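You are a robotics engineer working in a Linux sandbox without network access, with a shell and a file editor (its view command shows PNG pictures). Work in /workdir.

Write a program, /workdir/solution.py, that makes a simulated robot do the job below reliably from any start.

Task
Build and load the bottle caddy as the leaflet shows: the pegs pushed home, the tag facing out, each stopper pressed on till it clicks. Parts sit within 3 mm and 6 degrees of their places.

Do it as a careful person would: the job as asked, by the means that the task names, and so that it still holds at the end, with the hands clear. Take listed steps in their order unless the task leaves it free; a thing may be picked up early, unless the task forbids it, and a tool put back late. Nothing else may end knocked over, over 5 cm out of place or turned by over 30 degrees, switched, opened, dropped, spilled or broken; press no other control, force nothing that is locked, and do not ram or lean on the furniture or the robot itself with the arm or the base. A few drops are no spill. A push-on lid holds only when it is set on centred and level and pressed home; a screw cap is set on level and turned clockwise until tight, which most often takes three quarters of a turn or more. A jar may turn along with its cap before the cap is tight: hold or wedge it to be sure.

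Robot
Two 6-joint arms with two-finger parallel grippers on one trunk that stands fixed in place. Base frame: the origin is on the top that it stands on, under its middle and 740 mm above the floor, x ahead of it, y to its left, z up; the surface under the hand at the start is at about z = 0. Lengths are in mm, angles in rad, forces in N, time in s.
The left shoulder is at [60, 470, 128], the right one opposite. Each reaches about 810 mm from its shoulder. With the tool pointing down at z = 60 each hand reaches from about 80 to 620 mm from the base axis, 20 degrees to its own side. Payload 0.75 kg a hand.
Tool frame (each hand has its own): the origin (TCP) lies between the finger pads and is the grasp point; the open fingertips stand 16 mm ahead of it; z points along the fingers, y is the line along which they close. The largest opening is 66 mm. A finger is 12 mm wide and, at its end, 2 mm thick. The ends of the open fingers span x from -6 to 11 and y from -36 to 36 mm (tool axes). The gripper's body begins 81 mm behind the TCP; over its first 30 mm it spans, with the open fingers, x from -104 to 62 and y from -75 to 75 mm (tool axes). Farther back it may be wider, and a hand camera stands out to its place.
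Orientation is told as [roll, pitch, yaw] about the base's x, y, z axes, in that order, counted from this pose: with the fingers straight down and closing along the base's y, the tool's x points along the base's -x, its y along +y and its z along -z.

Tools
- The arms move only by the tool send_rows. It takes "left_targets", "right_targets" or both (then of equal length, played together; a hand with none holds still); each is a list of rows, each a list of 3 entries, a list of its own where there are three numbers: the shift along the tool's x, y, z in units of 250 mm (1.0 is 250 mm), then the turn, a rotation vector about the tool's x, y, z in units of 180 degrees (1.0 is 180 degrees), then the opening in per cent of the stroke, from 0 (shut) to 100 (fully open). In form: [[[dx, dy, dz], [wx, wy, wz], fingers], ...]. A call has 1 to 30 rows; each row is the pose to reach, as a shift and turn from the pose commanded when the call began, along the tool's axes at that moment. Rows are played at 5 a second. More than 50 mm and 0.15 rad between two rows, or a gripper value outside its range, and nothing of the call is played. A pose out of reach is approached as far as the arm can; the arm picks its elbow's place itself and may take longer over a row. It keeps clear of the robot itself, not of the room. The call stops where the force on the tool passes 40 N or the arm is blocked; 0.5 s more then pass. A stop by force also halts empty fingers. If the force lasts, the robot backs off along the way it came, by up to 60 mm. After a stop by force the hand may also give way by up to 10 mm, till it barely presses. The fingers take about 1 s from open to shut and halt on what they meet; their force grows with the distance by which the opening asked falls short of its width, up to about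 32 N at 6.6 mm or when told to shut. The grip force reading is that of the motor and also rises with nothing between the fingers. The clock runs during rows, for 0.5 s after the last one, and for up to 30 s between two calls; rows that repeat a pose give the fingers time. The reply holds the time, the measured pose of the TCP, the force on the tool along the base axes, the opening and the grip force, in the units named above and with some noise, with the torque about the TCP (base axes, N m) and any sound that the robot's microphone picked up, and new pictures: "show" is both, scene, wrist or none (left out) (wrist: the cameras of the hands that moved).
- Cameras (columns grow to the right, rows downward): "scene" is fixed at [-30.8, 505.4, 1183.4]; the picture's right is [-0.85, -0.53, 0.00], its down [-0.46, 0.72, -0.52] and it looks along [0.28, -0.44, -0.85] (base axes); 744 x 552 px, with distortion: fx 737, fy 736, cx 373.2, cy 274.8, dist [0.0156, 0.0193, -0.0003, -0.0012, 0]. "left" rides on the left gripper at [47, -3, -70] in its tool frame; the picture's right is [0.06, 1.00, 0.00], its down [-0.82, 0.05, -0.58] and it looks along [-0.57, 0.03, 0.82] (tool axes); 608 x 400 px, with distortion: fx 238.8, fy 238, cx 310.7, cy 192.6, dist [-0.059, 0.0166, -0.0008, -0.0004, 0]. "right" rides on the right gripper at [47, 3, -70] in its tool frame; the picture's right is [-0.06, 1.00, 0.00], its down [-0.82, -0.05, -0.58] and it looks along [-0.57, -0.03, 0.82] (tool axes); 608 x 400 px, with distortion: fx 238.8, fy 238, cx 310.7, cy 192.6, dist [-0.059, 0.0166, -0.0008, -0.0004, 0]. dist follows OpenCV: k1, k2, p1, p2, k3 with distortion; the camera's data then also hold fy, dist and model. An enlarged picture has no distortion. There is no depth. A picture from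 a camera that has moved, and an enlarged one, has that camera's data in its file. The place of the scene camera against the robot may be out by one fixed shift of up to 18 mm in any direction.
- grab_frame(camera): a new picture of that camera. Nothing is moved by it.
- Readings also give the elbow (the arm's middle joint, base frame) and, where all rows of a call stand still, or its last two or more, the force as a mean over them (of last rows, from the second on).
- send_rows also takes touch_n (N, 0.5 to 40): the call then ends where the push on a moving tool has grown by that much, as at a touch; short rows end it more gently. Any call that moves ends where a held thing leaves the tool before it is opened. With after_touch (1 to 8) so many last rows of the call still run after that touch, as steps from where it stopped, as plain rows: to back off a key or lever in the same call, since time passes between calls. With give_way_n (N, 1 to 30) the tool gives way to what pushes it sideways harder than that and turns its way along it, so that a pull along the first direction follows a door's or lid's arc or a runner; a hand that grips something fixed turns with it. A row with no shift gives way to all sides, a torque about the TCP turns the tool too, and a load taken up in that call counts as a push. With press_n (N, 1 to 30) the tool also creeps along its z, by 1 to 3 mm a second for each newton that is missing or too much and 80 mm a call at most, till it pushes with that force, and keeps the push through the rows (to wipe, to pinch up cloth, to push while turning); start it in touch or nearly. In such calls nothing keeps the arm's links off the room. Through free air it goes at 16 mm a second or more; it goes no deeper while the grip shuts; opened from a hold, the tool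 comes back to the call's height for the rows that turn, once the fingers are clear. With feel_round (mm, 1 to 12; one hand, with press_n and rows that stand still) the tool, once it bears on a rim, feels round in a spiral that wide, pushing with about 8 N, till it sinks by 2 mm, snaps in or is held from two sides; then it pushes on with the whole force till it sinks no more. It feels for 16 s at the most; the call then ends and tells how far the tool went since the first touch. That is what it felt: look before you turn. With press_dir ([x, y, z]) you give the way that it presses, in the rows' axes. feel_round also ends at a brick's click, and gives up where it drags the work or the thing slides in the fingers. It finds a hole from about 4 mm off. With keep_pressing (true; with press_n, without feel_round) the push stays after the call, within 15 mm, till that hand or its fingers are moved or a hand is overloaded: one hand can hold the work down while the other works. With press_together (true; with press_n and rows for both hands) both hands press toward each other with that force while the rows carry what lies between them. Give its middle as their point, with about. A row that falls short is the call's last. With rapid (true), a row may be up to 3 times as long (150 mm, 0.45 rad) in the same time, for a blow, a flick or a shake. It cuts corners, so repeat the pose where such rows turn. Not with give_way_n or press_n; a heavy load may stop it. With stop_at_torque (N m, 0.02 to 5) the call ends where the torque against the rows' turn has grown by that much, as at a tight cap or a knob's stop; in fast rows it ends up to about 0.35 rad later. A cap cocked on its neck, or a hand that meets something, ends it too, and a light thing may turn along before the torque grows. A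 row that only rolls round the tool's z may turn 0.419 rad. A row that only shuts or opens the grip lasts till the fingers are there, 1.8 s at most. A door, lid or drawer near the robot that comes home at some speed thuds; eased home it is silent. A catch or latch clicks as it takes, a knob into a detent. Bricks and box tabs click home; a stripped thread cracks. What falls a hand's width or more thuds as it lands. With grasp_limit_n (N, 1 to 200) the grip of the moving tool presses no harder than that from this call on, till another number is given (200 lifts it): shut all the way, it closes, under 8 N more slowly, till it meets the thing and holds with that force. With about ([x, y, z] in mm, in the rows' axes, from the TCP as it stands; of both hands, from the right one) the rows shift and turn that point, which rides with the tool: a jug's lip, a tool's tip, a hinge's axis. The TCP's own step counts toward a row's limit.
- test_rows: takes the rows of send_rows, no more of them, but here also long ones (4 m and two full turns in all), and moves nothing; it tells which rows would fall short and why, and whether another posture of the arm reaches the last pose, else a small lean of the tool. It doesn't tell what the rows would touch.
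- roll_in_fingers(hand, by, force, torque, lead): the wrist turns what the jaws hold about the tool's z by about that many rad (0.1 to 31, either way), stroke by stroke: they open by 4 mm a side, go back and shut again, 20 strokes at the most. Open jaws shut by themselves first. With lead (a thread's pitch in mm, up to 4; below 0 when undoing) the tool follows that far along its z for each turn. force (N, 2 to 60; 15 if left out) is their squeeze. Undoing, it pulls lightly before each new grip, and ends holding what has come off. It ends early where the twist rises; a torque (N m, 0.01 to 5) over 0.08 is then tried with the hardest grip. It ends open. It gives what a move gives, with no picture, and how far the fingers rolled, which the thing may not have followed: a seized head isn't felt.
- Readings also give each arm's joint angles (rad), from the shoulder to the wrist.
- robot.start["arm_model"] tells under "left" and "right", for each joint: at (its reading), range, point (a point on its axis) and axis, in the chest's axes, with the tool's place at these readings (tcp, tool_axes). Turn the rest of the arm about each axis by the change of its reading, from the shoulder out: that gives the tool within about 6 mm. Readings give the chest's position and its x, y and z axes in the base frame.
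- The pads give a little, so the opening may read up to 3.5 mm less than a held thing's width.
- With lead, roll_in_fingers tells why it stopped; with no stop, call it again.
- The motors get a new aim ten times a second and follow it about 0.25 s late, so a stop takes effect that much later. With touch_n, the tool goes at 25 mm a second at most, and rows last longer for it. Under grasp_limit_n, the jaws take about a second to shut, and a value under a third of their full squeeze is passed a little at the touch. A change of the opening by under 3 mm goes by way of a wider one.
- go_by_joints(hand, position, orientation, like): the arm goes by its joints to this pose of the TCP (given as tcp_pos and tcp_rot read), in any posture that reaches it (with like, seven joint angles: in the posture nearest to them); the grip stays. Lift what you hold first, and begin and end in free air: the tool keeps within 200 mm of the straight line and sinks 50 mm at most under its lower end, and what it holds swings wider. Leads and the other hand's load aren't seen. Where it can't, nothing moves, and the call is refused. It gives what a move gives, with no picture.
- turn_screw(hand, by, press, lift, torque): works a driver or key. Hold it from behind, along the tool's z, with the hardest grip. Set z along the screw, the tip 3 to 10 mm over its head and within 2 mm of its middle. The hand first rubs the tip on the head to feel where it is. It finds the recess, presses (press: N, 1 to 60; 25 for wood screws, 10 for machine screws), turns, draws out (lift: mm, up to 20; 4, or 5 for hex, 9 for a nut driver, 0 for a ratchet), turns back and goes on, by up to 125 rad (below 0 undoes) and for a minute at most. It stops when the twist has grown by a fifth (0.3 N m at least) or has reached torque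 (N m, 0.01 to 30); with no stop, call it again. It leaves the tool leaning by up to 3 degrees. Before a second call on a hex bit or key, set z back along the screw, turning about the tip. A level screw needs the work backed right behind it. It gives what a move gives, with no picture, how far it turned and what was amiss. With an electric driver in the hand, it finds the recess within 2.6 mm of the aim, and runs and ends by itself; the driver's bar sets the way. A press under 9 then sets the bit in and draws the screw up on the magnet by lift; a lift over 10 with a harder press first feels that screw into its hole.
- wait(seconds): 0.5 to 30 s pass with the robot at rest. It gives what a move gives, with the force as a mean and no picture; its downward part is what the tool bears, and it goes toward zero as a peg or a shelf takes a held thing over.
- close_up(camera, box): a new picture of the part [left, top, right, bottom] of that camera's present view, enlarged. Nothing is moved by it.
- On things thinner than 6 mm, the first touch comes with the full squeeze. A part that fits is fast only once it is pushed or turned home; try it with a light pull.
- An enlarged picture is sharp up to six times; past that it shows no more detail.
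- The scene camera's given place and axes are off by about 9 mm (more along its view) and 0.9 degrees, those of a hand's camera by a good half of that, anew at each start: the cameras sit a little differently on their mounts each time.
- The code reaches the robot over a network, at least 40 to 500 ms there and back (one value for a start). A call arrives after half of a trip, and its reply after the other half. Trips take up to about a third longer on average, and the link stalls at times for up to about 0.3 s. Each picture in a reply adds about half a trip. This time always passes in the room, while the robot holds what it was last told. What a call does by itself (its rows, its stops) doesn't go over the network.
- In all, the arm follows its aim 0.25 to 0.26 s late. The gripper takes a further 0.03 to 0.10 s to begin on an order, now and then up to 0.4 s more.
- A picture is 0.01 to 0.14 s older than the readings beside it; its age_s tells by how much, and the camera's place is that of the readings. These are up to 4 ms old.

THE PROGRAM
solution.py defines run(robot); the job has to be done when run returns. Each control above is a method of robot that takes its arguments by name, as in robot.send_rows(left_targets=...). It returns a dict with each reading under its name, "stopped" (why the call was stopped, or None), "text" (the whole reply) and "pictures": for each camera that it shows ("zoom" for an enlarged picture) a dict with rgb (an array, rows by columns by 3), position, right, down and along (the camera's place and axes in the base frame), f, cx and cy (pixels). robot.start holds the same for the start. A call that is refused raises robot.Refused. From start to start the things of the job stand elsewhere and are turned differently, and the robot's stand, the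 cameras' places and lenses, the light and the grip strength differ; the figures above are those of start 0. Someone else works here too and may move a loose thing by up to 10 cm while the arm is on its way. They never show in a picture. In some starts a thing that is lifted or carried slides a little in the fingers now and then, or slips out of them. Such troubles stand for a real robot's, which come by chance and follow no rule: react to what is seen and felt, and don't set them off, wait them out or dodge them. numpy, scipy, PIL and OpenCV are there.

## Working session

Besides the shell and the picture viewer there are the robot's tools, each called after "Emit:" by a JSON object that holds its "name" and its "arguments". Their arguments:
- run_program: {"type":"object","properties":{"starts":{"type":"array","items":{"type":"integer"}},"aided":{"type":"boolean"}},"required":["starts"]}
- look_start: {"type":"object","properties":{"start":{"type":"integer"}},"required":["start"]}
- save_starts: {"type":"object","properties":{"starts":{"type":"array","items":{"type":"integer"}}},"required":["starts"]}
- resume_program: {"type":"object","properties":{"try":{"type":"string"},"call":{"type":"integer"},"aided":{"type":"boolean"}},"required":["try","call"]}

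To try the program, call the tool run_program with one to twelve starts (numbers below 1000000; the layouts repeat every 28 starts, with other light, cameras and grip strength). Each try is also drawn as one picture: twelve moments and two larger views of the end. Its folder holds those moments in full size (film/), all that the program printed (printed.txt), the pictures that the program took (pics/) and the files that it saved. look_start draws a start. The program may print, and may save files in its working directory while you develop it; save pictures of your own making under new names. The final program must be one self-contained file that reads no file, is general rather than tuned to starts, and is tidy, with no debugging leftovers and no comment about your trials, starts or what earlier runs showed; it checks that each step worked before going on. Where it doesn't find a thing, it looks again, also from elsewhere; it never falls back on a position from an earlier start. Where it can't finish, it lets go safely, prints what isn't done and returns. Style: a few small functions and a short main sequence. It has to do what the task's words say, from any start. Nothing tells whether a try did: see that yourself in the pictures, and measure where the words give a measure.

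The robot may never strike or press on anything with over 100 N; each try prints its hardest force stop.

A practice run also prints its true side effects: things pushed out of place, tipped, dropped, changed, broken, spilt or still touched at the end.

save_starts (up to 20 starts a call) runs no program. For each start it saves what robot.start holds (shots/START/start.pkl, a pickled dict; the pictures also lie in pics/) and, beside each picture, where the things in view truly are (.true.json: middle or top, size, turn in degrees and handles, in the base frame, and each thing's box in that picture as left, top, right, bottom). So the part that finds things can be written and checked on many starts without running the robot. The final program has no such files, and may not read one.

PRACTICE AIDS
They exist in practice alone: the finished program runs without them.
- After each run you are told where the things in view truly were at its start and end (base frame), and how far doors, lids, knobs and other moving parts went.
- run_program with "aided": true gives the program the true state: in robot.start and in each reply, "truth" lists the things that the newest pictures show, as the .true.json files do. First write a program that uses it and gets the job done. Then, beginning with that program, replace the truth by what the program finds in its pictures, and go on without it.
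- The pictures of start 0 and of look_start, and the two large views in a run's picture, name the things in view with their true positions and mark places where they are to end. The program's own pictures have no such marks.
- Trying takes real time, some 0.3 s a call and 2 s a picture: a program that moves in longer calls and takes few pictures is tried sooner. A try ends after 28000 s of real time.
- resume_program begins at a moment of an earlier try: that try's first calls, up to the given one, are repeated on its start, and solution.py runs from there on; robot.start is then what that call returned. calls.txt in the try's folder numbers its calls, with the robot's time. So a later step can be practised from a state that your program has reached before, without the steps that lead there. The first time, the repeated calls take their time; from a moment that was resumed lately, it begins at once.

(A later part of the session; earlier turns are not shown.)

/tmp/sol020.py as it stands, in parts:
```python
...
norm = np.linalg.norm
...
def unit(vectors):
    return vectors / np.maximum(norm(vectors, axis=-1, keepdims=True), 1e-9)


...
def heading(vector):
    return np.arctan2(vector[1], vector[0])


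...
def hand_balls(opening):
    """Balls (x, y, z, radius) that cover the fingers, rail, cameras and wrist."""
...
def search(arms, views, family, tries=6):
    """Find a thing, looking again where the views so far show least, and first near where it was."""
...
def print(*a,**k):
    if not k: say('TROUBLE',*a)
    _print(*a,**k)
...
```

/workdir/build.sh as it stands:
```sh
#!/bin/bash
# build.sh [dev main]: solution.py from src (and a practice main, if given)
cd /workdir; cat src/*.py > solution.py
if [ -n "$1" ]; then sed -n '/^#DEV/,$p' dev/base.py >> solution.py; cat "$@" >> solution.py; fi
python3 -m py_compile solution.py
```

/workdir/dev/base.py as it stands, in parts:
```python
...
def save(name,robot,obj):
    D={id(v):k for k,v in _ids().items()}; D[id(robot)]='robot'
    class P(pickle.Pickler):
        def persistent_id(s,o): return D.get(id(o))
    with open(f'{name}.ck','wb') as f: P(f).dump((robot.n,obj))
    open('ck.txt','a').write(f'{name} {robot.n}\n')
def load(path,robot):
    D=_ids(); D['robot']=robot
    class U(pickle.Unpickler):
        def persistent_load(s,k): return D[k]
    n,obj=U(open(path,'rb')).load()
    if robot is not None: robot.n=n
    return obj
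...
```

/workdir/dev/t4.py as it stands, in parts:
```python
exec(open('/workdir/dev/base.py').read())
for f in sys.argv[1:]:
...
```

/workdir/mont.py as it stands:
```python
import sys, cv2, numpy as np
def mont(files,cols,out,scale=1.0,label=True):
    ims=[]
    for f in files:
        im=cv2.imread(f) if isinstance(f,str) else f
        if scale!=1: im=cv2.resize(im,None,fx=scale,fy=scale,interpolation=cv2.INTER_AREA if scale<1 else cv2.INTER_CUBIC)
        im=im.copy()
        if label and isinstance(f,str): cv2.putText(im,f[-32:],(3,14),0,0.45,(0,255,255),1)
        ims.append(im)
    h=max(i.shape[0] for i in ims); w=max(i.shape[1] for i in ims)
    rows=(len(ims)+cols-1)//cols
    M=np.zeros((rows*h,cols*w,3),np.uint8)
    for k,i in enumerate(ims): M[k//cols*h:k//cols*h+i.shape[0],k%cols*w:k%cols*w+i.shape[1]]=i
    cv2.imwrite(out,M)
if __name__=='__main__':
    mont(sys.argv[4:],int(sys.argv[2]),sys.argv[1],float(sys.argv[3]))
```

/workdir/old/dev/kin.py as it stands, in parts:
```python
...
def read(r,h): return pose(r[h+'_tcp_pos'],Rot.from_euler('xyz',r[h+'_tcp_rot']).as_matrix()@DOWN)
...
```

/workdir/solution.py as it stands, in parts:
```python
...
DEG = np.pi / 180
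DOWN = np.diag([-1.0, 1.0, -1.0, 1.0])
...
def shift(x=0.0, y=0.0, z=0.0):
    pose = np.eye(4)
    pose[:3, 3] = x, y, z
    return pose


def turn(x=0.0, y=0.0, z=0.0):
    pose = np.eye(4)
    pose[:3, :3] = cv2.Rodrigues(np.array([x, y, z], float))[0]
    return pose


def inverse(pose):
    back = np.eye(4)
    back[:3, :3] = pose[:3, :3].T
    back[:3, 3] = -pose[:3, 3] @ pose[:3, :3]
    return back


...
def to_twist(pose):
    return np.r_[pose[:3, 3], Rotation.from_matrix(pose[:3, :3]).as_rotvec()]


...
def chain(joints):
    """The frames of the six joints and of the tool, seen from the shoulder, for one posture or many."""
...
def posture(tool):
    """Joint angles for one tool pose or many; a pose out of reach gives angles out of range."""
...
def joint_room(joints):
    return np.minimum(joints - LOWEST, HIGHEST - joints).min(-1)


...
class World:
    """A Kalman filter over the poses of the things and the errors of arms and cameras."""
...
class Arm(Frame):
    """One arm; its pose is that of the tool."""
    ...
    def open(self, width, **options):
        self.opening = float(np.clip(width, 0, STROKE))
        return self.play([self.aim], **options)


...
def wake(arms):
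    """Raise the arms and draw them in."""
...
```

Emit:
{"name": "run_program", "arguments": {"starts": [121,127,141,142,143,145,147,154,156,159,160,162]}}

```text
start 121: the program ran to its end; ended at 1066 s after 669 calls; force stops 0; side effects: none; picture: runs/022_start121/film.png
truly, at the start (base frame, mm): bottle caddy middle [379.0, 48.0, 43.0], turned 93.0 degrees; cross divider middle [292.0, 260.0, 41.0], turned 29.0 degrees; handle board middle [340.0, 287.0, 92.0], turned -61.0 degrees; chalk tag middle [249.0, 236.0, 39.0], turned -61.0 degrees; locking peg middle [297.0, 399.0, 9.0], turned 118.0 degrees; small brown bottle middle [455.0, -136.0, 89.0], turned -86.0 degrees; small brown bottle middle [313.0, -483.0, 89.0], turned -96.0 degrees; small green bottle middle [158.0, -353.0, 89.0], turned 95.0 degrees; small green bottle middle [426.0, -263.0, 89.0], turned -175.0 degrees; yellow stopper middle [235.0, -164.0, 14.0], turned -106.0 degrees; yellow stopper middle [306.0, -207.0, 14.0], turned -70.0 degrees; white stopper middle [245.0, -26.0, 14.0], turned -125.0 degrees; white stopper middle [334.0, -82.0, 14.0], turned -140.0 degrees; slotted board stand middle [297.0, 262.0, 15.0], turned -61.0 degrees; stopper block middle [338.0, -365.0, 8.0], turned -90.0 degrees; leaflet middle [628.0, 65.0, 133.0], turned -87.0 degrees
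truly, at the end (base frame, mm): bottle caddy middle [360.0, 53.0, 43.0], turned 91.0 degrees; cross divider middle [355.0, 53.0, 41.0], turned 91.0 degrees; handle board middle [356.0, 52.0, 92.0], turned -89.0 degrees; chalk tag middle [435.0, 55.0, 53.0], turned 92.0 degrees; locking peg middle [355.0, 127.0, 68.0], turned -90.0 degrees; locking peg middle [357.0, -21.0, 68.0], turned 91.0 degrees; small brown bottle middle [317.0, 85.0, 97.0], turned -21.0 degrees; small brown bottle middle [393.0, 17.0, 97.0], turned -31.0 degrees; small green bottle middle [320.0, 20.0, 97.0], turned 136.0 degrees; small green bottle middle [392.0, 86.0, 97.0], turned -80.0 degrees; yellow stopper middle [317.0, 85.0, 191.0], turned -134.0 degrees; yellow stopper middle [393.0, 17.0, 191.0], turned 29.0 degrees; white stopper middle [392.0, 86.0, 191.0], turned 145.0 degrees; white stopper middle [320.0, 20.0, 191.0], turned 175.0 degrees; stopper block middle [338.0, -365.0, 8.0], turned -90.0 degrees; slotted board stand middle [293.0, 261.0, 15.0], turned -60.0 degrees

start 127: the program ran to its end; ended at 546 s after 244 calls; force stops 0; side effects: none; picture: runs/022_start127/film.png
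truly, at the start (base frame, mm): bottle caddy middle [310.0, 30.0, 43.0], turned -165.0 degrees; cross divider middle [425.0, 251.0, 41.0], turned -14.0 degrees; handle board middle [478.0, 238.0, 92.0], turned -104.0 degrees; chalk tag middle [377.0, 263.0, 39.0], turned -104.0 degrees; locking peg middle [570.0, 330.0, 9.0], turned -23.0 degrees; locking peg middle [207.0, 467.0, 9.0], turned -59.0 degrees; small brown bottle middle [461.0, -234.0, 89.0], turned -65.0 degrees; small brown bottle middle [159.0, -186.0, 89.0], turned 15.0 degrees; small green bottle middle [484.0, -77.0, 89.0], turned -10.0 degrees; small green bottle middle [598.0, -298.0, 89.0], turned -122.0 degrees; yellow stopper middle [428.0, -143.0, 14.0], turned -169.0 degrees; yellow stopper middle [301.0, -147.0, 14.0], turned 53.0 degrees; white stopper middle [272.0, -490.0, 14.0], turned -48.0 degrees; white stopper middle [510.0, -463.0, 14.0], turned 117.0 degrees; stopper block middle [338.0, -365.0, 8.0], turned -90.0 degrees; slotted board stand middle [429.0, 250.0, 15.0], turned -104.0 degrees
truly, at the end (base frame, mm): bottle caddy middle [298.0, 38.0, 43.0], turned -151.0 degrees; cross divider middle [299.0, 35.0, 41.0], turned 29.0 degrees; handle board middle [300.0, 34.0, 92.0], turned 29.0 degrees; chalk tag middle [372.0, 264.0, 39.0], turned -103.0 degrees; locking peg middle [368.0, 72.0, 67.0], turned -151.0 degrees; locking peg middle [207.0, 467.0, 9.0], turned -59.0 degrees; small brown bottle middle [461.0, -234.0, 89.0], turned -65.0 degrees; small brown bottle middle [159.0, -186.0, 89.0], turned 15.0 degrees; small green bottle middle [484.0, -77.0, 89.0], turned -10.0 degrees; small green bottle middle [598.0, -298.0, 89.0], turned -122.0 degrees; yellow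 stopper middle [428.0, -143.0, 14.0], turned -169.0 degrees; yellow stopper middle [301.0, -147.0, 14.0], turned 53.0 degrees; white stopper middle [272.0, -490.0, 14.0], turned -48.0 degrees; white stopper middle [510.0, -463.0, 14.0], turned 117.0 degrees; stopper block middle [338.0, -365.0, 8.0], turned -90.0 degrees; dial thermometer middle [338.0, 775.0, 43.0], turned -90.0 degrees
peg: no hand can bring the part to its place
peg: no hand can bring the part to its place
peg: no hand can bring the part to its place
peg: no hand can bring the part to its place
peg: no hand can bring the part to its place
peg: no hand can bring the part to its place
peg: no hand can bring the part to its place
peg: no hand can bring the part to its place
Stopped, as too many attempts went wrong. Not done: peg, tag, bottle, bottle, bottle, bottle, stopper, stopper, stopper, stopper.

start 141: the program ran to its end; ended at 2252 s after 687 calls; force stops 0; side effects: none; picture: runs/022_start141/film.png
truly, at the start (base frame, mm): bottle caddy middle [229.0, 10.0, 43.0], turned 178.0 degrees; cross divider middle [233.0, 312.0, 41.0], turned -8.0 degrees; handle board middle [287.0, 304.0, 92.0], turned -98.0 degrees; chalk tag middle [184.0, 319.0, 39.0], turned -98.0 degrees; locking peg middle [144.0, 169.0, 9.0], turned 143.0 degrees; locking peg middle [274.0, 150.0, 9.0], turned 19.0 degrees; small brown bottle middle [441.0, -197.0, 89.0], turned 155.0 degrees; small brown bottle middle [114.0, -124.0, 89.0], turned 14.0 degrees; small green bottle middle [400.0, -448.0, 89.0], turned -62.0 degrees; small green bottle middle [344.0, -204.0, 89.0], turned 49.0 degrees; yellow stopper middle [300.0, -118.0, 14.0], turned 89.0 degrees; yellow stopper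 middle [165.0, -283.0, 14.0], turned -119.0 degrees; white stopper middle [218.0, -167.0, 14.0], turned 13.0 degrees; white stopper middle [79.0, -352.0, 14.0], turned 66.0 degrees; leaflet middle [474.0, 151.0, 133.0], turned -80.0 degrees; slotted board stand middle [238.0, 311.0, 15.0], turned -98.0 degrees
truly, at the end (base frame, mm): bottle caddy middle [239.0, 47.0, 43.0], turned 170.0 degrees; cross divider middle [238.0, 43.0, 41.0], turned 170.0 degrees; handle board middle [238.0, 43.0, 92.0], turned -10.0 degrees; chalk tag middle [253.0, 122.0, 53.0], turned 170.0 degrees; locking peg middle [165.0, 56.0, 68.0], turned -9.0 degrees; small brown bottle middle [199.0, 14.0, 97.0], turned -156.0 degrees; small brown bottle middle [275.0, 72.0, 97.0], turned 21.0 degrees; small green bottle middle [265.0, 0.0, 97.0], turned -11.0 degrees; small green bottle middle [211.0, 86.0, 97.0], turned 31.0 degrees; yellow stopper middle [275.0, 72.0, 191.0], turned 39.0 degrees; yellow stopper middle [165.0, -283.0, 14.0], turned -119.0 degrees; white stopper middle [211.0, 86.0, 191.0], turned -58.0 degrees; white stopper middle [79.0, -352.0, 14.0], turned 66.0 degrees; stopper block middle [238.0, -365.0, 8.0], turned -90.0 degrees; slotted board stand middle [237.0, 311.0, 15.0], turned -98.0 degrees; leaflet middle [474.0, 151.0, 133.0], turned -80.0 degrees
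peg: the peg doesn't find its hole
stopper: no hand can bring the part to its place
stopper: no hand can bring the part to its place
stopper: no hand can bring the part to its place
stopper: no hand can bring the part to its place
stopper: no hand can bring the part to its place
stopper: no hand can bring the part to its place
stopper: no hand can bring the part to its place
stopper: no hand can bring the part to its place
Stopped, as too many attempts went wrong. Not done: stopper, stopper.

start 142: the program ran to its end; ended at 464 s after 218 calls; force stops 0; side effects: none; picture: runs/022_start142/film.png
truly, at the start (base frame, mm): bottle caddy middle [187.0, 56.0, 43.0], turned -97.0 degrees; cross divider middle [261.0, 267.0, 41.0], turned -6.0 degrees; handle board middle [315.0, 262.0, 92.0], turned -96.0 degrees; chalk tag middle [212.0, 273.0, 39.0], turned -96.0 degrees; locking peg middle [37.0, 228.0, 9.0], turned 47.0 degrees; locking peg middle [64.0, 320.0, 9.0], turned -3.0 degrees; small brown bottle middle [315.0, -100.0, 89.0], turned -175.0 degrees; small brown bottle middle [67.0, -119.0, 89.0], turned -85.0 degrees; small green bottle middle [268.0, -242.0, 89.0], turned -67.0 degrees; small green bottle middle [350.0, -454.0, 89.0], turned 108.0 degrees; yellow stopper middle [525.0, -261.0, 14.0], turned -39.0 degrees; white stopper middle [196.0, -98.0, 14.0], turned -44.0 degrees; white stopper middle [417.0, -263.0, 14.0], turned 1.0 degrees; leaflet middle [484.0, 5.0, 133.0], turned -89.0 degrees; stopper block middle [238.0, -365.0, 8.0], turned -90.0 degrees; slotted board stand middle [266.0, 267.0, 15.0], turned -96.0 degrees
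truly, at the end (base frame, mm): bottle caddy middle [188.0, 41.0, 43.0], turned -98.0 degrees; cross divider middle [193.0, 40.0, 41.0], turned -99.0 degrees; handle board middle [192.0, 40.0, 92.0], turned -99.0 degrees; chalk tag middle [208.0, 274.0, 39.0], turned -96.0 degrees; locking peg middle [204.0, 119.0, 67.0], turned -97.0 degrees; locking peg middle [64.0, 320.0, 9.0], turned -3.0 degrees; small brown bottle middle [315.0, -100.0, 89.0], turned -175.0 degrees; small brown bottle middle [67.0, -119.0, 89.0], turned -85.0 degrees; small green bottle middle [268.0, -242.0, 89.0], turned -67.0 degrees; small green bottle middle [350.0, -454.0, 89.0], turned 108.0 degrees; yellow stopper middle [525.0, -261.0, 14.0], turned -39.0 degrees; yellow stopper middle [231.0, -431.0, 14.0], turned -148.0 degrees; white stopper middle [196.0, -98.0, 14.0], turned -44.0 degrees; white stopper middle [417.0, -263.0, 14.0], turned 1.0 degrees; stopper block middle [238.0, -365.0, 8.0], turned -90.0 degrees; slotted board stand middle [263.0, 267.0, 15.0], turned -96.0 degrees
peg: no hand can bring the part to its place
peg: no hand can bring the part to its place
peg: no hand can bring the part to its place
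peg: no hand can bring the part to its place
peg: no hand can bring the part to its place
peg: no hand can bring the part to its place
peg: no hand can bring the part to its place
peg: no hand can bring the part to its place
Stopped, as too many attempts went wrong. Not done: peg, tag, bottle, bottle, bottle, bottle, stopper, stopper, stopper, stopper.

start 143: the program ran to its end; ended at 869 s after 579 calls; force stops 0; side effects: none; picture: runs/022_start143/film.png
truly, at the start (base frame, mm): bottle caddy middle [233.0, 11.0, 43.0], turned -108.0 degrees; cross divider middle [404.0, 231.0, 41.0], turned 6.0 degrees; handle board middle [459.0, 237.0, 92.0], turned -84.0 degrees; chalk tag middle [355.0, 225.0, 39.0], turned -84.0 degrees; locking peg middle [438.0, 457.0, 9.0], turned 172.0 degrees; locking peg middle [255.0, 338.0, 9.0], turned -176.0 degrees; small brown bottle middle [74.0, -92.0, 89.0], turned -29.0 degrees; small brown bottle middle [220.0, -470.0, 89.0], turned 108.0 degrees; small green bottle middle [569.0, -347.0, 89.0], turned 46.0 degrees; small green bottle middle [417.0, -42.0, 89.0], turned 101.0 degrees; yellow stopper middle [370.0, -121.0, 14.0], turned 96.0 degrees; yellow stopper middle [88.0, -254.0, 14.0], turned -13.0 degrees; white stopper middle [383.0, -461.0, 14.0], turned -62.0 degrees; white stopper middle [226.0, -172.0, 14.0], turned -57.0 degrees; slotted board stand middle [409.0, 231.0, 15.0], turned -84.0 degrees; stopper block middle [338.0, -365.0, 8.0], turned -90.0 degrees
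truly, at the end (base frame, mm): bottle caddy middle [239.0, 13.0, 43.0], turned -110.0 degrees; cross divider middle [243.0, 11.0, 41.0], turned 70.0 degrees; handle board middle [243.0, 11.0, 92.0], turned -110.0 degrees; chalk tag middle [167.0, 38.0, 53.0], turned -110.0 degrees; locking peg middle [217.0, -58.0, 68.0], turned 70.0 degrees; small brown bottle middle [220.0, 55.0, 97.0], turned 6.0 degrees; small brown bottle middle [265.0, -32.0, 97.0], turned -171.0 degrees; small green bottle middle [288.0, 31.0, 97.0], turned 100.0 degrees; small green bottle middle [198.0, -7.0, 97.0], turned 88.0 degrees; yellow stopper middle [220.0, 55.0, 191.0], turned 51.0 degrees; yellow stopper middle [265.0, -32.0, 191.0], turned 103.0 degrees; white stopper middle [288.0, 31.0, 191.0], turned 92.0 degrees; white stopper middle [198.0, -7.0, 191.0], turned -154.0 degrees; stopper block middle [338.0, -365.0, 8.0], turned -90.0 degrees; dial thermometer middle [338.0, 775.0, 43.0], turned -90.0 degrees; slotted board stand middle [409.0, 231.0, 15.0], turned -84.0 degrees

start 145: the program ran to its end; ended at 1066 s after 679 calls; force stops 0; side effects: none; picture: runs/022_start145/film.png
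truly, at the start (base frame, mm): bottle caddy middle [202.0, 15.0, 43.0], turned -97.0 degrees; cross divider middle [250.0, 333.0, 41.0], turned -2.0 degrees; handle board middle [305.0, 332.0, 92.0], turned -92.0 degrees; chalk tag middle [201.0, 335.0, 39.0], turned -92.0 degrees; locking peg middle [282.0, 183.0, 9.0], turned -47.0 degrees; locking peg middle [369.0, 178.0, 9.0], turned 75.0 degrees; small brown bottle middle [210.0, -197.0, 89.0], turned -36.0 degrees; small brown bottle middle [437.0, -84.0, 89.0], turned 133.0 degrees; small green bottle middle [340.0, -127.0, 89.0], turned 118.0 degrees; small green bottle middle [501.0, -199.0, 89.0], turned 177.0 degrees; yellow stopper middle [300.0, -251.0, 14.0], turned -39.0 degrees; yellow stopper middle [72.0, -283.0, 14.0], turned 103.0 degrees; white stopper middle [306.0, -433.0, 14.0], turned -116.0 degrees; white stopper middle [404.0, -403.0, 14.0], turned 23.0 degrees; leaflet middle [592.0, 90.0, 133.0], turned -90.0 degrees; stopper block middle [288.0, -315.0, 8.0], turned -90.0 degrees
truly, at the end (base frame, mm): bottle caddy middle [190.0, 39.0, 43.0], turned -97.0 degrees; cross divider middle [194.0, 39.0, 41.0], turned 83.0 degrees; handle board middle [194.0, 39.0, 92.0], turned -97.0 degrees; chalk tag middle [114.0, 49.0, 53.0], turned -97.0 degrees; locking peg middle [204.0, 112.0, 68.0], turned -97.0 degrees; small brown bottle middle [226.0, 0.0, 97.0], turned -17.0 degrees; small brown bottle middle [161.0, 75.0, 97.0], turned 164.0 degrees; small green bottle middle [235.0, 68.0, 97.0], turned 111.0 degrees; small green bottle middle [153.0, 9.0, 97.0], turned -148.0 degrees; yellow stopper middle [161.0, 75.0, 191.0], turned -90.0 degrees; yellow stopper middle [226.0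, 0.0, 191.0], turned -60.0 degrees; white stopper middle [153.0, 9.0, 191.0], turned -125.0 degrees; white stopper middle [235.0, 68.0, 191.0], turned 169.0 degrees; slotted board stand middle [251.0, 334.0, 15.0], turned -92.0 degrees; stopper block middle [288.0, -315.0, 8.0], turned -90.0 degrees; bread basket middle [178.0, -765.0, 25.0], turned -90.0 degrees
bottle: the brown bottle doesn't sit right
bottle: the green bottle doesn't sit right
stopper: the white stopper was not where it had been

start 147: the program ran to its end; ended at 524 s after 247 calls; force stops 0; side effects: none; picture: runs/022_start147/film.png
truly, at the start (base frame, mm): bottle caddy middle [272.0, -18.0, 43.0], turned -116.0 degrees; cross divider middle [328.0, 276.0, 41.0], turned 2.0 degrees; handle board middle [383.0, 278.0, 92.0], turned -88.0 degrees; chalk tag middle [279.0, 274.0, 39.0], turned -88.0 degrees; locking peg middle [187.0, 466.0, 9.0], turned -148.0 degrees; locking peg middle [423.0, 100.0, 9.0], turned 32.0 degrees; small brown bottle middle [209.0, -188.0, 89.0], turned 3.0 degrees; small brown bottle middle [388.0, -196.0, 89.0], turned 52.0 degrees; small green bottle middle [462.0, -287.0, 89.0], turned 105.0 degrees; small green bottle middle [302.0, -479.0, 89.0], turned -97.0 degrees; yellow stopper middle [422.0, -47.0, 14.0], turned 50.0 degrees; yellow stopper middle [361.0, -291.0, 14.0], turned 57.0 degrees; white stopper middle [399.0, -422.0, 14.0], turned -20.0 degrees; white stopper middle [84.0, -192.0, 14.0], turned -2.0 degrees; stopper block middle [338.0, -365.0, 8.0], turned -90.0 degrees; slotted board stand middle [333.0, 276.0, 15.0], turned -88.0 degrees
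truly, at the end (base frame, mm): bottle caddy middle [280.0, -27.0, 43.0], turned -118.0 degrees; cross divider middle [283.0, -29.0, 41.0], turned 62.0 degrees; handle board middle [284.0, -29.0, 92.0], turned -118.0 degrees; chalk tag middle [277.0, 274.0, 39.0], turned -88.0 degrees; locking peg middle [187.0, 466.0, 9.0], turned -148.0 degrees; locking peg middle [318.0, 37.0, 68.0], turned -118.0 degrees; small brown bottle middle [209.0, -188.0, 89.0], turned 3.0 degrees; small brown bottle middle [388.0, -196.0, 89.0], turned 52.0 degrees; small green bottle middle [462.0, -287.0, 89.0], turned 105.0 degrees; small green bottle middle [302.0, -479.0, 89.0], turned -97.0 degrees; yellow stopper middle [422.0, -47.0, 14.0], turned 50.0 degrees; yellow stopper middle [361.0, -291.0, 14.0], turned 57.0 degrees; white stopper middle [399.0, -422.0, 14.0], turned -20.0 degrees; white stopper middle [84.0, -192.0, 14.0], turned -2.0 degrees; stopper block middle [338.0, -365.0, 8.0], turned -90.0 degrees; slotted board stand middle [331.0, 276.0, 15.0], turned -88.0 degrees
peg: no hand can bring the part to its place
peg: no hand can bring the part to its place
peg: no hand can bring the part to its place
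peg: no hand can bring the part to its place
peg: no hand can bring the part to its place
peg: no hand can bring the part to its place
peg: no hand can bring the part to its place
peg: no hand can bring the part to its place
Stopped, as too many attempts went wrong. Not done: peg, tag, bottle, bottle, bottle, bottle, stopper, stopper, stopper, stopper.

start 154: the program ran to its end; ended at 1177 s after 676 calls; force stops 0; side effects: none; picture: runs/022_start154/film.png
truly, at the start (base frame, mm): bottle caddy middle [410.0, -52.0, 43.0], turned 145.0 degrees; cross divider middle [249.0, 175.0, 41.0], turned 36.0 degrees; handle board middle [294.0, 207.0, 92.0], turned -54.0 degrees; chalk tag middle [209.0, 146.0, 39.0], turned -54.0 degrees; locking peg middle [409.0, 307.0, 9.0], turned -126.0 degrees; small brown bottle middle [353.0, -217.0, 89.0], turned -61.0 degrees; small brown bottle middle [172.0, -244.0, 89.0], turned 98.0 degrees; small green bottle middle [341.0, -521.0, 89.0], turned 171.0 degrees; small green bottle middle [510.0, -327.0, 89.0], turned 45.0 degrees; yellow stopper middle [273.0, -481.0, 14.0], turned 28.0 degrees; yellow stopper middle [97.0, -288.0, 14.0], turned 36.0 degrees; white stopper middle [293.0, -293.0, 14.0], turned 88.0 degrees; white stopper middle [137.0, -58.0, 14.0], turned -112.0 degrees; stopper block middle [338.0, -415.0, 8.0], turned -90.0 degrees; dial thermometer middle [338.0, 725.0, 43.0], turned -90.0 degrees; thermometer block middle [338.0, 725.0, 33.0], turned -90.0 degrees
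truly, at the end (base frame, mm): bottle caddy middle [393.0, -44.0, 43.0], turned 160.0 degrees; cross divider middle [390.0, -48.0, 41.0], turned -20.0 degrees; handle board middle [391.0, -49.0, 92.0], turned -20.0 degrees; chalk tag middle [418.0, 27.0, 53.0], turned 160.0 degrees; locking peg middle [321.0, -23.0, 68.0], turned -19.0 degrees; locking peg middle [461.0, -73.0, 68.0], turned 160.0 degrees; small brown bottle middle [433.0, -26.0, 97.0], turned -83.0 degrees; small brown bottle middle [347.0, -71.0, 97.0], turned 82.0 degrees; small green bottle middle [410.0, -95.0, 97.0], turned -128.0 degrees; small green bottle middle [372.0, -2.0, 97.0], turned 67.0 degrees; yellow stopper middle [433.0, -26.0, 191.0], turned -25.0 degrees; yellow stopper middle [347.0, -71.0, 191.0], turned 143.0 degrees; white stopper middle [410.0, -95.0, 191.0], turned -7.0 degrees; white stopper middle [372.0, -2.0, 191.0], turned 149.0 degrees; stopper block middle [338.0, -415.0, 8.0], turned -90.0 degrees; dial thermometer middle [338.0, 725.0, 43.0], turned -90.0 degrees

start 156: the program ran to its end; ended at 889 s after 579 calls; force stops 0; side effects: none; picture: runs/022_start156/film.png
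truly, at the start (base frame, mm): bottle caddy middle [292.0, 87.0, 43.0], turned -100.0 degrees; cross divider middle [317.0, 308.0, 41.0], turned -10.0 degrees; handle board middle [371.0, 298.0, 92.0], turned -100.0 degrees; chalk tag middle [268.0, 317.0, 39.0], turned -100.0 degrees; locking peg middle [362.0, 469.0, 9.0], turned -96.0 degrees; locking peg middle [127.0, 305.0, 9.0], turned 96.0 degrees; small brown bottle middle [242.0, -135.0, 89.0], turned 101.0 degrees; small brown bottle middle [332.0, -138.0, 89.0], turned 14.0 degrees; small green bottle middle [266.0, -468.0, 89.0], turned 19.0 degrees; small green bottle middle [10.0, -338.0, 89.0], turned -128.0 degrees; yellow stopper middle [483.0, -217.0, 14.0], turned 5.0 degrees; yellow stopper middle [253.0, -204.0, 14.0], turned -166.0 degrees; white stopper middle [124.0, -231.0, 14.0], turned 67.0 degrees; white stopper middle [215.0, -277.0, 14.0], turned -132.0 degrees; leaflet middle [569.0, 83.0, 133.0], turned -86.0 degrees; stopper block middle [288.0, -365.0, 8.0], turned -90.0 degrees
truly, at the end (base frame, mm): bottle caddy middle [296.0, 108.0, 43.0], turned -94.0 degrees; cross divider middle [300.0, 107.0, 41.0], turned 86.0 degrees; handle board middle [300.0, 107.0, 92.0], turned -94.0 degrees; chalk tag middle [221.0, 112.0, 53.0], turned -94.0 degrees; locking peg middle [304.0, 182.0, 68.0], turned -94.0 degrees; locking peg middle [296.0, 33.0, 68.0], turned 88.0 degrees; small brown bottle middle [267.0, 142.0, 97.0], turned 152.0 degrees; small brown bottle middle [335.0, 71.0, 97.0], turned 60.0 degrees; small green bottle middle [339.0, 137.0, 97.0], turned 138.0 degrees; small green bottle middle [263.0, 77.0, 97.0], turned 115.0 degrees; yellow stopper middle [335.0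, 71.0, 191.0], turned 100.0 degrees; yellow stopper middle [267.0, 142.0, 191.0], turned -96.0 degrees; white stopper middle [339.0, 137.0, 191.0], turned 38.0 degrees; white stopper middle [263.0, 77.0, 191.0], turned -34.0 degrees; stopper block middle [288.0, -365.0, 8.0], turned -90.0 degrees; slotted board stand middle [318.0, 308.0, 15.0], turned -100.0 degrees

start 159: the program ran to its end; ended at 990 s after 627 calls; force stops 0; side effects: none; picture: runs/022_start159/film.png
truly, at the start (base frame, mm): bottle caddy middle [245.0, -20.0, 43.0], turned 6.0 degrees; cross divider middle [214.0, 176.0, 41.0], turned -3.0 degrees; handle board middle [269.0, 173.0, 92.0], turned -93.0 degrees; chalk tag middle [165.0, 179.0, 39.0], turned -93.0 degrees; locking peg middle [328.0, 372.0, 9.0], turned -52.0 degrees; locking peg middle [450.0, 248.0, 9.0], turned 115.0 degrees; small brown bottle middle [97.0, -161.0, 89.0], turned -93.0 degrees; small brown bottle middle [451.0, -143.0, 89.0], turned -151.0 degrees; small green bottle middle [522.0, -393.0, 89.0], turned 23.0 degrees; small green bottle middle [335.0, -200.0, 89.0], turned -24.0 degrees; yellow stopper middle [384.0, -430.0, 14.0], turned -109.0 degrees; yellow stopper middle [172.0, -231.0, 14.0], turned -170.0 degrees; white stopper middle [395.0, -32.0, 14.0], turned 105.0 degrees; white stopper middle [238.0, -232.0, 14.0], turned -130.0 degrees; slotted board stand middle [219.0, 176.0, 15.0], turned -93.0 degrees; stopper block middle [338.0, -365.0, 8.0], turned -90.0 degrees
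truly, at the end (base frame, mm): bottle caddy middle [257.0, -4.0, 43.0], turned 17.0 degrees; cross divider middle [257.0, 0.0, 41.0], turned 17.0 degrees; handle board middle [257.0, 0.0, 92.0], turned 16.0 degrees; chalk tag middle [280.0, -77.0, 53.0], turned 17.0 degrees; locking peg middle [185.0, -21.0, 68.0], turned 16.0 degrees; locking peg middle [328.0, 22.0, 68.0], turned -164.0 degrees; small brown bottle middle [277.0, 45.0, 97.0], turned -78.0 degrees; small brown bottle middle [234.0, -43.0, 97.0], turned -120.0 degrees; small green bottle middle [299.0, -24.0, 97.0], turned 90.0 degrees; small green bottle middle [212.0, 27.0, 97.0], turned -13.0 degrees; yellow stopper middle [277.0, 45.0, 191.0], turned -126.0 degrees; yellow stopper middle [234.0, -43.0, 191.0], turned -49.0 degrees; white stopper middle [299.0, -24.0, 191.0], turned 83.0 degrees; white stopper middle [212.0, 27.0, 191.0], turned -14.0 degrees; stopper block middle [338.0, -365.0, 8.0], turned -90.0 degrees; dial thermometer middle [338.0, 775.0, 43.0], turned -90.0 degrees
bottle: the brown bottle doesn't sit right

start 160: the program ran to its end; ended at 905 s after 589 calls; force stops 0; side effects: none; picture: runs/022_start160/film.png
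truly, at the start (base frame, mm): bottle caddy middle [336.0, 9.0, 43.0], turned -108.0 degrees; cross divider middle [340.0, 285.0, 41.0], turned -19.0 degrees; handle board middle [392.0, 267.0, 92.0], turned -109.0 degrees; chalk tag middle [293.0, 302.0, 39.0], turned -109.0 degrees; locking peg middle [506.0, 327.0, 9.0], turned -56.0 degrees; locking peg middle [178.0, 302.0, 9.0], turned -33.0 degrees; small brown bottle middle [320.0, -152.0, 89.0], turned 175.0 degrees; small brown bottle middle [164.0, -84.0, 89.0], turned -130.0 degrees; small green bottle middle [487.0, -255.0, 89.0], turned -24.0 degrees; small green bottle middle [164.0, -330.0, 89.0], turned -98.0 degrees; yellow stopper middle [379.0, -244.0, 14.0], turned 166.0 degrees; yellow stopper middle [462.0, -159.0, 14.0], turned 94.0 degrees; white stopper middle [185.0, -223.0, 14.0], turned -82.0 degrees; white stopper middle [480.0, 60.0, 14.0], turned 143.0 degrees; slotted board stand middle [345.0, 284.0, 15.0], turned -109.0 degrees; stopper block middle [338.0, -365.0, 8.0], turned -90.0 degrees
truly, at the end (base frame, mm): bottle caddy middle [365.0, 16.0, 43.0], turned -141.0 degrees; cross divider middle [367.0, 14.0, 41.0], turned -141.0 degrees; handle board middle [367.0, 13.0, 92.0], turned -141.0 degrees; chalk tag middle [317.0, 77.0, 53.0], turned -141.0 degrees; locking peg middle [425.0, 60.0, 68.0], turned -140.0 degrees; locking peg middle [309.0, -33.0, 68.0], turned 38.0 degrees; small brown bottle middle [363.0, -34.0, 97.0], turned 171.0 degrees; small brown bottle middle [370.0, 62.0, 97.0], turned -97.0 degrees; small green bottle middle [418.0, 7.0, 97.0], turned -20.0 degrees; small green bottle middle [318.0, 23.0, 97.0], turned -98.0 degrees; yellow stopper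 middle [370.0, 62.0, 191.0], turned 130.0 degrees; yellow stopper middle [363.0, -34.0, 191.0], turned 95.0 degrees; white stopper middle [418.0, 7.0, 191.0], turned -165.0 degrees; white stopper middle [318.0, 23.0, 191.0], turned -121.0 degrees; stopper block middle [338.0, -365.0, 8.0], turned -90.0 degrees; slotted board stand middle [342.0, 285.0, 15.0], turned -110.0 degrees
peg: the peg was not where it had been

start 162: the program ran to its end; ended at 937 s after 596 calls; force stops 0; side effects: none; picture: runs/022_start162/film.png
truly, at the start (base frame, mm): bottle caddy middle [231.0, 30.0, 43.0], turned -78.0 degrees; cross divider middle [246.0, 236.0, 41.0], turned -3.0 degrees; handle board middle [301.0, 233.0, 92.0], turned -93.0 degrees; chalk tag middle [197.0, 238.0, 39.0], turned -93.0 degrees; locking peg middle [198.0, 422.0, 9.0], turned -153.0 degrees; small brown bottle middle [370.0, -179.0, 89.0], turned 142.0 degrees; small brown bottle middle [167.0, -170.0, 89.0], turned -101.0 degrees; small green bottle middle [387.0, 127.0, 89.0], turned 15.0 degrees; small green bottle middle [486.0, -459.0, 89.0], turned -176.0 degrees; yellow stopper middle [447.0, -124.0, 14.0], turned -151.0 degrees; yellow stopper middle [364.0, -299.0, 14.0], turned -150.0 degrees; white stopper middle [505.0, -269.0, 14.0], turned 62.0 degrees; white stopper middle [251.0, -159.0, 14.0], turned 86.0 degrees; stopper block middle [338.0, -365.0, 8.0], turned -90.0 degrees; slotted board stand middle [251.0, 235.0, 15.0], turned -93.0 degrees; leaflet middle [649.0, -15.0, 133.0], turned -90.0 degrees
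truly, at the end (base frame, mm): bottle caddy middle [231.0, 30.0, 43.0], turned -78.0 degrees; cross divider middle [234.0, 31.0, 41.0], turned -78.0 degrees; handle board middle [235.0, 31.0, 92.0], turned -78.0 degrees; chalk tag middle [156.0, 14.0, 53.0], turned -78.0 degrees; locking peg middle [219.0, 104.0, 68.0], turned -79.0 degrees; small brown bottle middle [192.0, 57.0, 97.0], turned -164.0 degrees; small brown bottle middle [278.0, 6.0, 97.0], turned -116.0 degrees; small green bottle middle [265.0, 70.0, 97.0], turned 39.0 degrees; small green bottle middle [206.0, -9.0, 97.0], turned -110.0 degrees; yellow stopper middle [278.0, 6.0, 191.0], turned -100.0 degrees; yellow stopper middle [192.0, 57.0, 191.0], turned -25.0 degrees; white stopper middle [206.0, -9.0, 191.0], turned 161.0 degrees; white stopper middle [265.0, 70.0, 191.0], turned 11.0 degrees; stopper block middle [338.0, -365.0, 8.0], turned -90.0 degrees; slotted board stand middle [247.0, 236.0, 15.0], turned -93.0 degrees; dial thermometer middle [338.0, 775.0, 43.0], turned -90.0 degrees
```

```bash
cd /workdir && cp solution.py /tmp/sol022.py && cat > dev/m_body.py <<'E'
def run(robot):
    world=World(); L,R=arms=[Arm(robot,s,world) for s in ('left','right')]; L.partner,R.partner=R,L
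    wake(arms); out=[]; G=np.random.default_rng(int(abs(robot.start['left_tcp_pos'][0]*10)+abs(robot.start['right_tcp_pos'][1]*1000)))
    while len(out)<220:
        a=arms[len(out)%2]; az=G.uniform(-2,2); z=G.choice([20,20,30,60,90]); op=G.choice([50,70,100])
        O=turn(z=G.uniform(-2.9,2.9))@turn(y=G.choice([0,G.uniform(-46,46),G.uniform(-30,30)])*DEG)@turn(x=G.choice([0,0,G.uniform(-25,25)])*DEG)@DOWN
        J=posture(np.array([turn(z=az)@shift(r,0,z-128)@O for r in np.linspace(230,98,23)]))
        J=J[np.cumprod(joint_room(J)>-0.1)>0]
        if len(J)<16: continue
        path=list(np.linspace(a.aim,J[0],9)[1:-1])+list(J)
        rows=[[(t[:3]/250).tolist(),(t[3:]/np.pi).tolist(),int(op)] for q in path for t in [to_twist(inverse(chain(a.aim)[6])@chain(q)[6])]]
        try: out.append((a.side,op,np.array(path),robot.test_rows(**{a.side+'_targets':rows})['text']))
        except robot.Refused as e: out.append((a.side,op,np.array(path),'REFUSED '+str(e)))
    pickle.dump(out,open('body.pkl','wb'))
E
./build.sh dev/m_body.py
```

```text
(no output)
```

Emit:
{"name": "run_program", "arguments": {"starts": [15,1], "aided": true}}

```text
start 15: the program ran to its end; ended at 21 s after 227 calls; force stops 0; side effects: none; picture: runs/023_start15/film.png
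truly, at the start (base frame, mm): bottle caddy middle [310.0, 30.0, 43.0], turned -165.0 degrees; cross divider middle [425.0, 251.0, 41.0], turned -14.0 degrees; handle board middle [478.0, 238.0, 92.0], turned -104.0 degrees; chalk tag middle [377.0, 263.0, 39.0], turned -104.0 degrees; locking peg middle [570.0, 330.0, 9.0], turned -23.0 degrees; locking peg middle [207.0, 467.0, 9.0], turned -59.0 degrees; small brown bottle middle [461.0, -234.0, 89.0], turned -65.0 degrees; small brown bottle middle [159.0, -186.0, 89.0], turned 15.0 degrees; small green bottle middle [484.0, -77.0, 89.0], turned -10.0 degrees; small green bottle middle [598.0, -298.0, 89.0], turned -122.0 degrees; yellow stopper middle [428.0, -143.0, 14.0], turned -169.0 degrees; yellow stopper middle [301.0, -147.0, 14.0], turned 53.0 degrees; white stopper middle [272.0, -490.0, 14.0], turned -48.0 degrees; white stopper middle [510.0, -463.0, 14.0], turned 117.0 degrees; stopper block middle [338.0, -365.0, 8.0], turned -90.0 degrees; slotted board stand middle [429.0, 250.0, 15.0], turned -104.0 degrees
truly, at the end (base frame, mm): bottle caddy middle [310.0, 30.0, 43.0], turned -165.0 degrees; cross divider middle [425.0, 251.0, 41.0], turned -14.0 degrees; handle board middle [478.0, 238.0, 92.0], turned -104.0 degrees; chalk tag middle [377.0, 263.0, 39.0], turned -104.0 degrees; locking peg middle [570.0, 330.0, 9.0], turned -23.0 degrees; locking peg middle [207.0, 467.0, 9.0], turned -59.0 degrees; small brown bottle middle [461.0, -234.0, 89.0], turned -65.0 degrees; small brown bottle middle [159.0, -186.0, 89.0], turned 15.0 degrees; small green bottle middle [484.0, -77.0, 89.0], turned -10.0 degrees; small green bottle middle [598.0, -298.0, 89.0], turned -122.0 degrees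; yellow stopper middle [428.0, -143.0, 14.0], turned -169.0 degrees; yellow stopper middle [301.0, -147.0, 14.0], turned 53.0 degrees; white stopper middle [272.0, -490.0, 14.0], turned -48.0 degrees; white stopper middle [510.0, -463.0, 14.0], turned 117.0 degrees; stopper block middle [338.0, -365.0, 8.0], turned -90.0 degrees; dial thermometer middle [338.0, 775.0, 43.0], turned -90.0 degrees

start 1: the program ran to its end; ended at 30 s after 226 calls; force stops 0; side effects: none; picture: runs/023_start1/film.png
truly, at the start (base frame, mm): bottle caddy middle [229.0, 10.0, 43.0], turned 178.0 degrees; cross divider middle [233.0, 312.0, 41.0], turned -8.0 degrees; handle board middle [287.0, 304.0, 92.0], turned -98.0 degrees; chalk tag middle [184.0, 319.0, 39.0], turned -98.0 degrees; locking peg middle [144.0, 169.0, 9.0], turned 143.0 degrees; locking peg middle [274.0, 150.0, 9.0], turned 19.0 degrees; small brown bottle middle [441.0, -197.0, 89.0], turned 155.0 degrees; small brown bottle middle [114.0, -124.0, 89.0], turned 14.0 degrees; small green bottle middle [400.0, -448.0, 89.0], turned -62.0 degrees; small green bottle middle [344.0, -204.0, 89.0], turned 49.0 degrees; yellow stopper middle [300.0, -118.0, 14.0], turned 89.0 degrees; yellow stopper middle [165.0, -283.0, 14.0], turned -119.0 degrees; white stopper middle [218.0, -167.0, 14.0], turned 13.0 degrees; white stopper middle [79.0, -352.0, 14.0], turned 66.0 degrees; leaflet middle [474.0, 151.0, 133.0], turned -80.0 degrees; stopper block middle [238.0, -365.0, 8.0], turned -90.0 degrees
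truly, at the end (base frame, mm): bottle caddy middle [229.0, 10.0, 43.0], turned 178.0 degrees; cross divider middle [233.0, 312.0, 41.0], turned -8.0 degrees; handle board middle [287.0, 304.0, 92.0], turned -98.0 degrees; chalk tag middle [184.0, 319.0, 39.0], turned -98.0 degrees; locking peg middle [144.0, 169.0, 9.0], turned 143.0 degrees; locking peg middle [274.0, 150.0, 9.0], turned 19.0 degrees; small brown bottle middle [441.0, -197.0, 89.0], turned 155.0 degrees; small brown bottle middle [114.0, -124.0, 89.0], turned 14.0 degrees; small green bottle middle [400.0, -448.0, 89.0], turned -62.0 degrees; small green bottle middle [344.0, -204.0, 89.0], turned 49.0 degrees; yellow stopper middle [300.0, -118.0, 14.0], turned 89.0 degrees; yellow stopper middle [165.0, -283.0, 14.0], turned -119.0 degrees; white stopper middle [218.0, -167.0, 14.0], turned 13.0 degrees; white stopper middle [79.0, -352.0, 14.0], turned 66.0 degrees; stopper block middle [238.0, -365.0, 8.0], turned -90.0 degrees; slotted board stand middle [238.0, 311.0, 15.0], turned -98.0 degrees
```

```bash
cd /workdir && cat > dev/t6.py <<'E'
exec(open('dev/base.py').read())
import collections
D=[d for f in glob.glob('runs/023*/body.pkl') for d in pickle.load(open(f,'rb'))]
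print(collections.Counter(re.sub(r'[-0-9., ]+',' ',t)[30:90] for *_,t in D).most_common(5))
S=[]
for side,op,P,t in D:
    if 'every' in t: k=len(P)-1; hit=0
    elif 'body' in t: k=int(re.search(r'row (\d+)',t).group(1))-1; hit=1
    else: continue
    if k<8: continue
    T=shift(z=128)@chain(P[k])[6]; az=heading(T[:3,3]); O=turn(z=-az)@T
    S.append((hit,op,az,O[0,3]+3*hit,O[2,3],heading(O[:3,0]),np.arctan2(O[0,2],-O[2,2]),np.arctan2(O[1,2],-O[2,2]),*P[k]))
S=np.array(S); np.save('/tmp/S.npy',S)
import matplotlib; matplotlib.use('Agg'); import matplotlib.pyplot as plt
f,A=plt.subplots(1,3,figsize=(16,5.5))
low=S[:,4]<35; v=low&(abs(S[:,6])<.05)&(abs(S[:,7])<.05)
for h,m in((1,'o'),(0,'x')):
    k=v&(S[:,0]==h); A[0].scatter(S[k,5]/DEG,S[k,3],c=S[k,1],marker=m)
    A[1].scatter(S[k,2]/DEG,S[k,3],c=abs(S[k,5]),marker=m)
    k=low&(S[:,0]==h); s=A[2].scatter(S[k,6]/DEG,S[k,3],c=abs(S[k,5])/DEG,marker=m)
plt.colorbar(s); [a.grid() for a in A]; plt.tight_layout(); plt.savefig('v/a.png',dpi=80)
E
rm -f v/a.png; python3 dev/t6.py
```

```text
[("w (row : the arm would meet the robot's body; short by mm an", 197), ("ow (row : the arm would meet the robot's body; short by mm a", 193), ('ow (row : joint at its end ( is at the shoulder); short by m', 27), ('w (row : joint at its end ( is at the shoulder); short by mm', 22), ('', 1)]Traceback (most recent call last):
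  File "/workdir/dev/t6.py", line 14, in <module>
    import matplotlib; matplotlib.use('Agg'); import matplotlib.pyplot as plt
    ^^^^^^^^^^^^^^^^^
ModuleNotFoundError: No module named 'matplotlib'
```

View /workdir/v/a.png

```text
The path /workdir/v/a.png does not exist. Please provide a valid path.
```

```bash
cd /workdir && cat > dev/t7.py <<'E'
import numpy as np,cv2
S=np.load('/tmp/S.npy'); DEG=np.pi/180
def sc(x,y,c,xr,yr,t):
    im=np.full((420,440,3),255,np.uint8); X=lambda v:int(30+(v-xr[0])/(xr[1]-xr[0])*400); Y=lambda v:int(400-(v-yr[0])/(yr[1]-yr[0])*380)
    for v in np.linspace(*xr,7): cv2.line(im,(X(v),20),(X(v),400),(220,)*3); cv2.putText(im,'%d'%v,(X(v)-14,414),0,.4,0)
    for v in range(yr[0],yr[1]+1,20): cv2.line(im,(30,Y(v)),(430,Y(v)),(220,)*3); cv2.putText(im,'%d'%v,(0,Y(v)),0,.4,0)
    C=cv2.applyColorMap(((c-c.min())/np.ptp(c)*255).astype(np.uint8)[:,None],cv2.COLORMAP_JET)[:,0]
    for a,b,k in zip(x,y,C): cv2.circle(im,(X(a),Y(b)),3,k.tolist(),-1)
    cv2.putText(im,t,(40,14),0,.45,0); return im
low=S[:,4]<35; v=low&(abs(S[:,6])<.05)&(abs(S[:,7])<.05)
cv2.imwrite('v/a.png',np.hstack([sc(S[v,5]/DEG,S[v,3],S[v,1],(-180,180),(100,220),'r vs yaw; opening'),sc(S[v,2]/DEG,S[v,3],abs(S[v,5]),(-120,120),(100,220),'r vs azimuth; |yaw|'),sc(S[low,6]/DEG,S[low,3],abs(S[low,5]),(-45,45),(100,220),'r vs radial lean; |yaw|')]))
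E
rm -f v/a.png; python3 dev/t7.py
```

```text
(no output)
```

View /workdir/v/a.png

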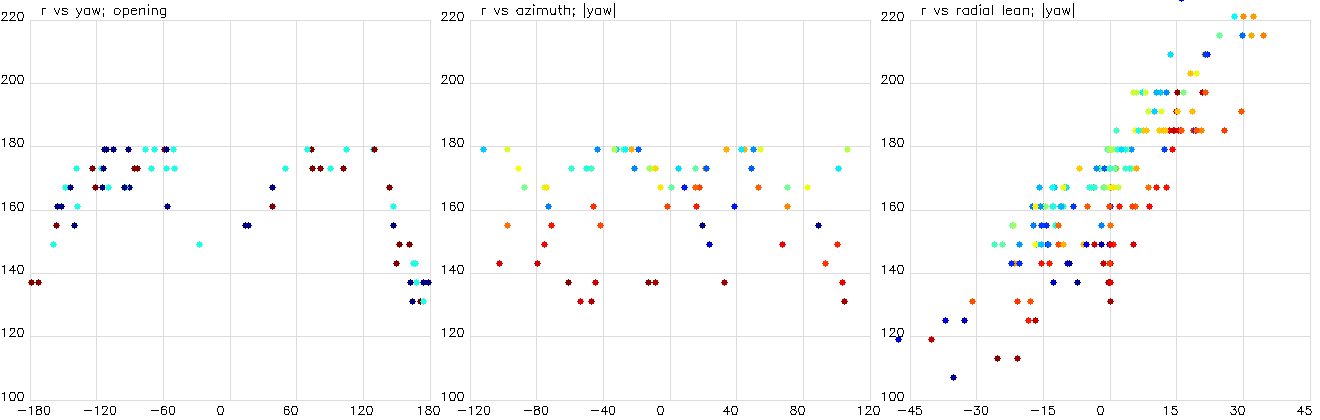

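```bash
cd /workdir && cat > dev/t7.py <<'E'
exec(open('dev/base.py').read())
from scipy.optimize import least_squares
S=np.load('/tmp/S.npy'); S=S[S[:,0]>0]; J=S[:,8:]; T=shift(z=128)@chain(J)[6]
T[:,:2,3]+=3*unit(T[:,:2,3])
def d(P,z1): C=P@np.swapaxes(T[:,:3,:3],1,2)+T[:,None,:3,3]; return np.hypot(norm(C[...,:2],axis=-1),np.maximum(C[...,2]-z1,0))
M={'caps':(lambda p:d(np.array([(p[0],y*p[1],p[2]) for y in np.linspace(-1,1,9)]),p[3]).min(1)-p[4],[0,45,-85,100,130]),
'rect':(lambda p:d(np.array([(x,y*p[1],p[2]) for y in np.linspace(-1,1,9) for x in (p[0],p[5])]),p[3]).min(1)-p[4],[-20,70,-85,100,100,20]),
'box':(lambda p:d(np.array([(x,y*p[1],z) for y in np.linspace(-1,1,9) for x in (p[0],p[5]) for z in np.linspace(p[2],p[6],5)]),p[3]).min(1)-p[4],[-20,70,-60,100,100,20,-110]),
'balls':(lambda p:(d(hand_balls(40)[26:38,:3],p[0])).min(1)-p[1],[100,120]),
'all':(lambda p:(d(hand_balls(40)[:,:3],p[0])-hand_balls(40)[:,3]).min(1)-p[1],[100,120])}
for k,(f,p0) in M.items():
    r=least_squares(f,p0,loss='soft_l1',f_scale=2); e=f(r.x); print(k,r.x.round(1),np.percentile(e,[0,2,10,50,90,98,100]).round(1))
    if k=='box':
        for i in np.argsort(-abs(e))[:8]: print('   ',e[i].round(),S[i,3:5].round(),(S[i,5:8]/DEG).round(),J[i])
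E
python3 dev/t7.py; python3 - <<'E'
import pickle
s=pickle.load(open('/workdir/shots/0/start.pkl','rb'))['arm_model']['left']
print([j['range'] for j in (s['joints'] if 'joints' in s else [])] or s.keys())
E
```

```text
caps [ -0.6  34.7 -56.9  51.  148.6] [-20.6 -14.7 -10.5  -0.   11.9  24.8  46.9]
rect [ -7.1  40.7 -54.   52.  140.2   6.1] [-20.3 -14.8 -10.3   0.2  12.1  27.   47.5]
box [ -15.6   50.2  -44.1   56.5  125.1   15.2 -144.9] [-18.7 -14.5  -9.3  -0.   11.4  27.   45.7]
    46.0 [227.  20.] [31. 16. 10.] [-0.45 -0.29  2.7   0.43  0.53  2.05]
    40.0 [197.  20.] [176.  15.  -1.] [-0.34 -0.43  2.79 -0.05  0.52  0.14]
    34.0 [191.  20.] [174.  15.  -2.] [-0.21 -0.45  2.8  -0.07  0.53  0.2 ]
    32.0 [185.  20.] [-177.   12.    1.] [ 0.54 -0.45  2.79  0.03  0.58 -0.08]
    31.0 [131.  90.] [-15. -29.  11.] [-0.38 -0.26  2.44  0.09  1.49 -3.05]
    30.0 [197.  20.] [-173.   21.    3.] [-0.2  -0.48  2.85  0.17  0.42 -0.33]
    29.0 [125.  90.] [179. -36. -25.] [-1.41 -0.15  2.42 -0.18  1.57  0.26]
    29.0 [143.  90.] [121. -28.  -0.] [ 1.81 -0.25  2.41 -0.    1.47  0.97]
balls [ 94.2 123.5] [-46.  -24.4 -13.5  -0.   17.7  40.9  60.5]
all [ 25.1 124.9] [-30.8 -25.7 -15.6  -0.1  10.4  15.2  16.5]
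dict_keys(['at', 'range', 'point', 'axis', 'slides', 'tcp', 'tool_axes'])
```

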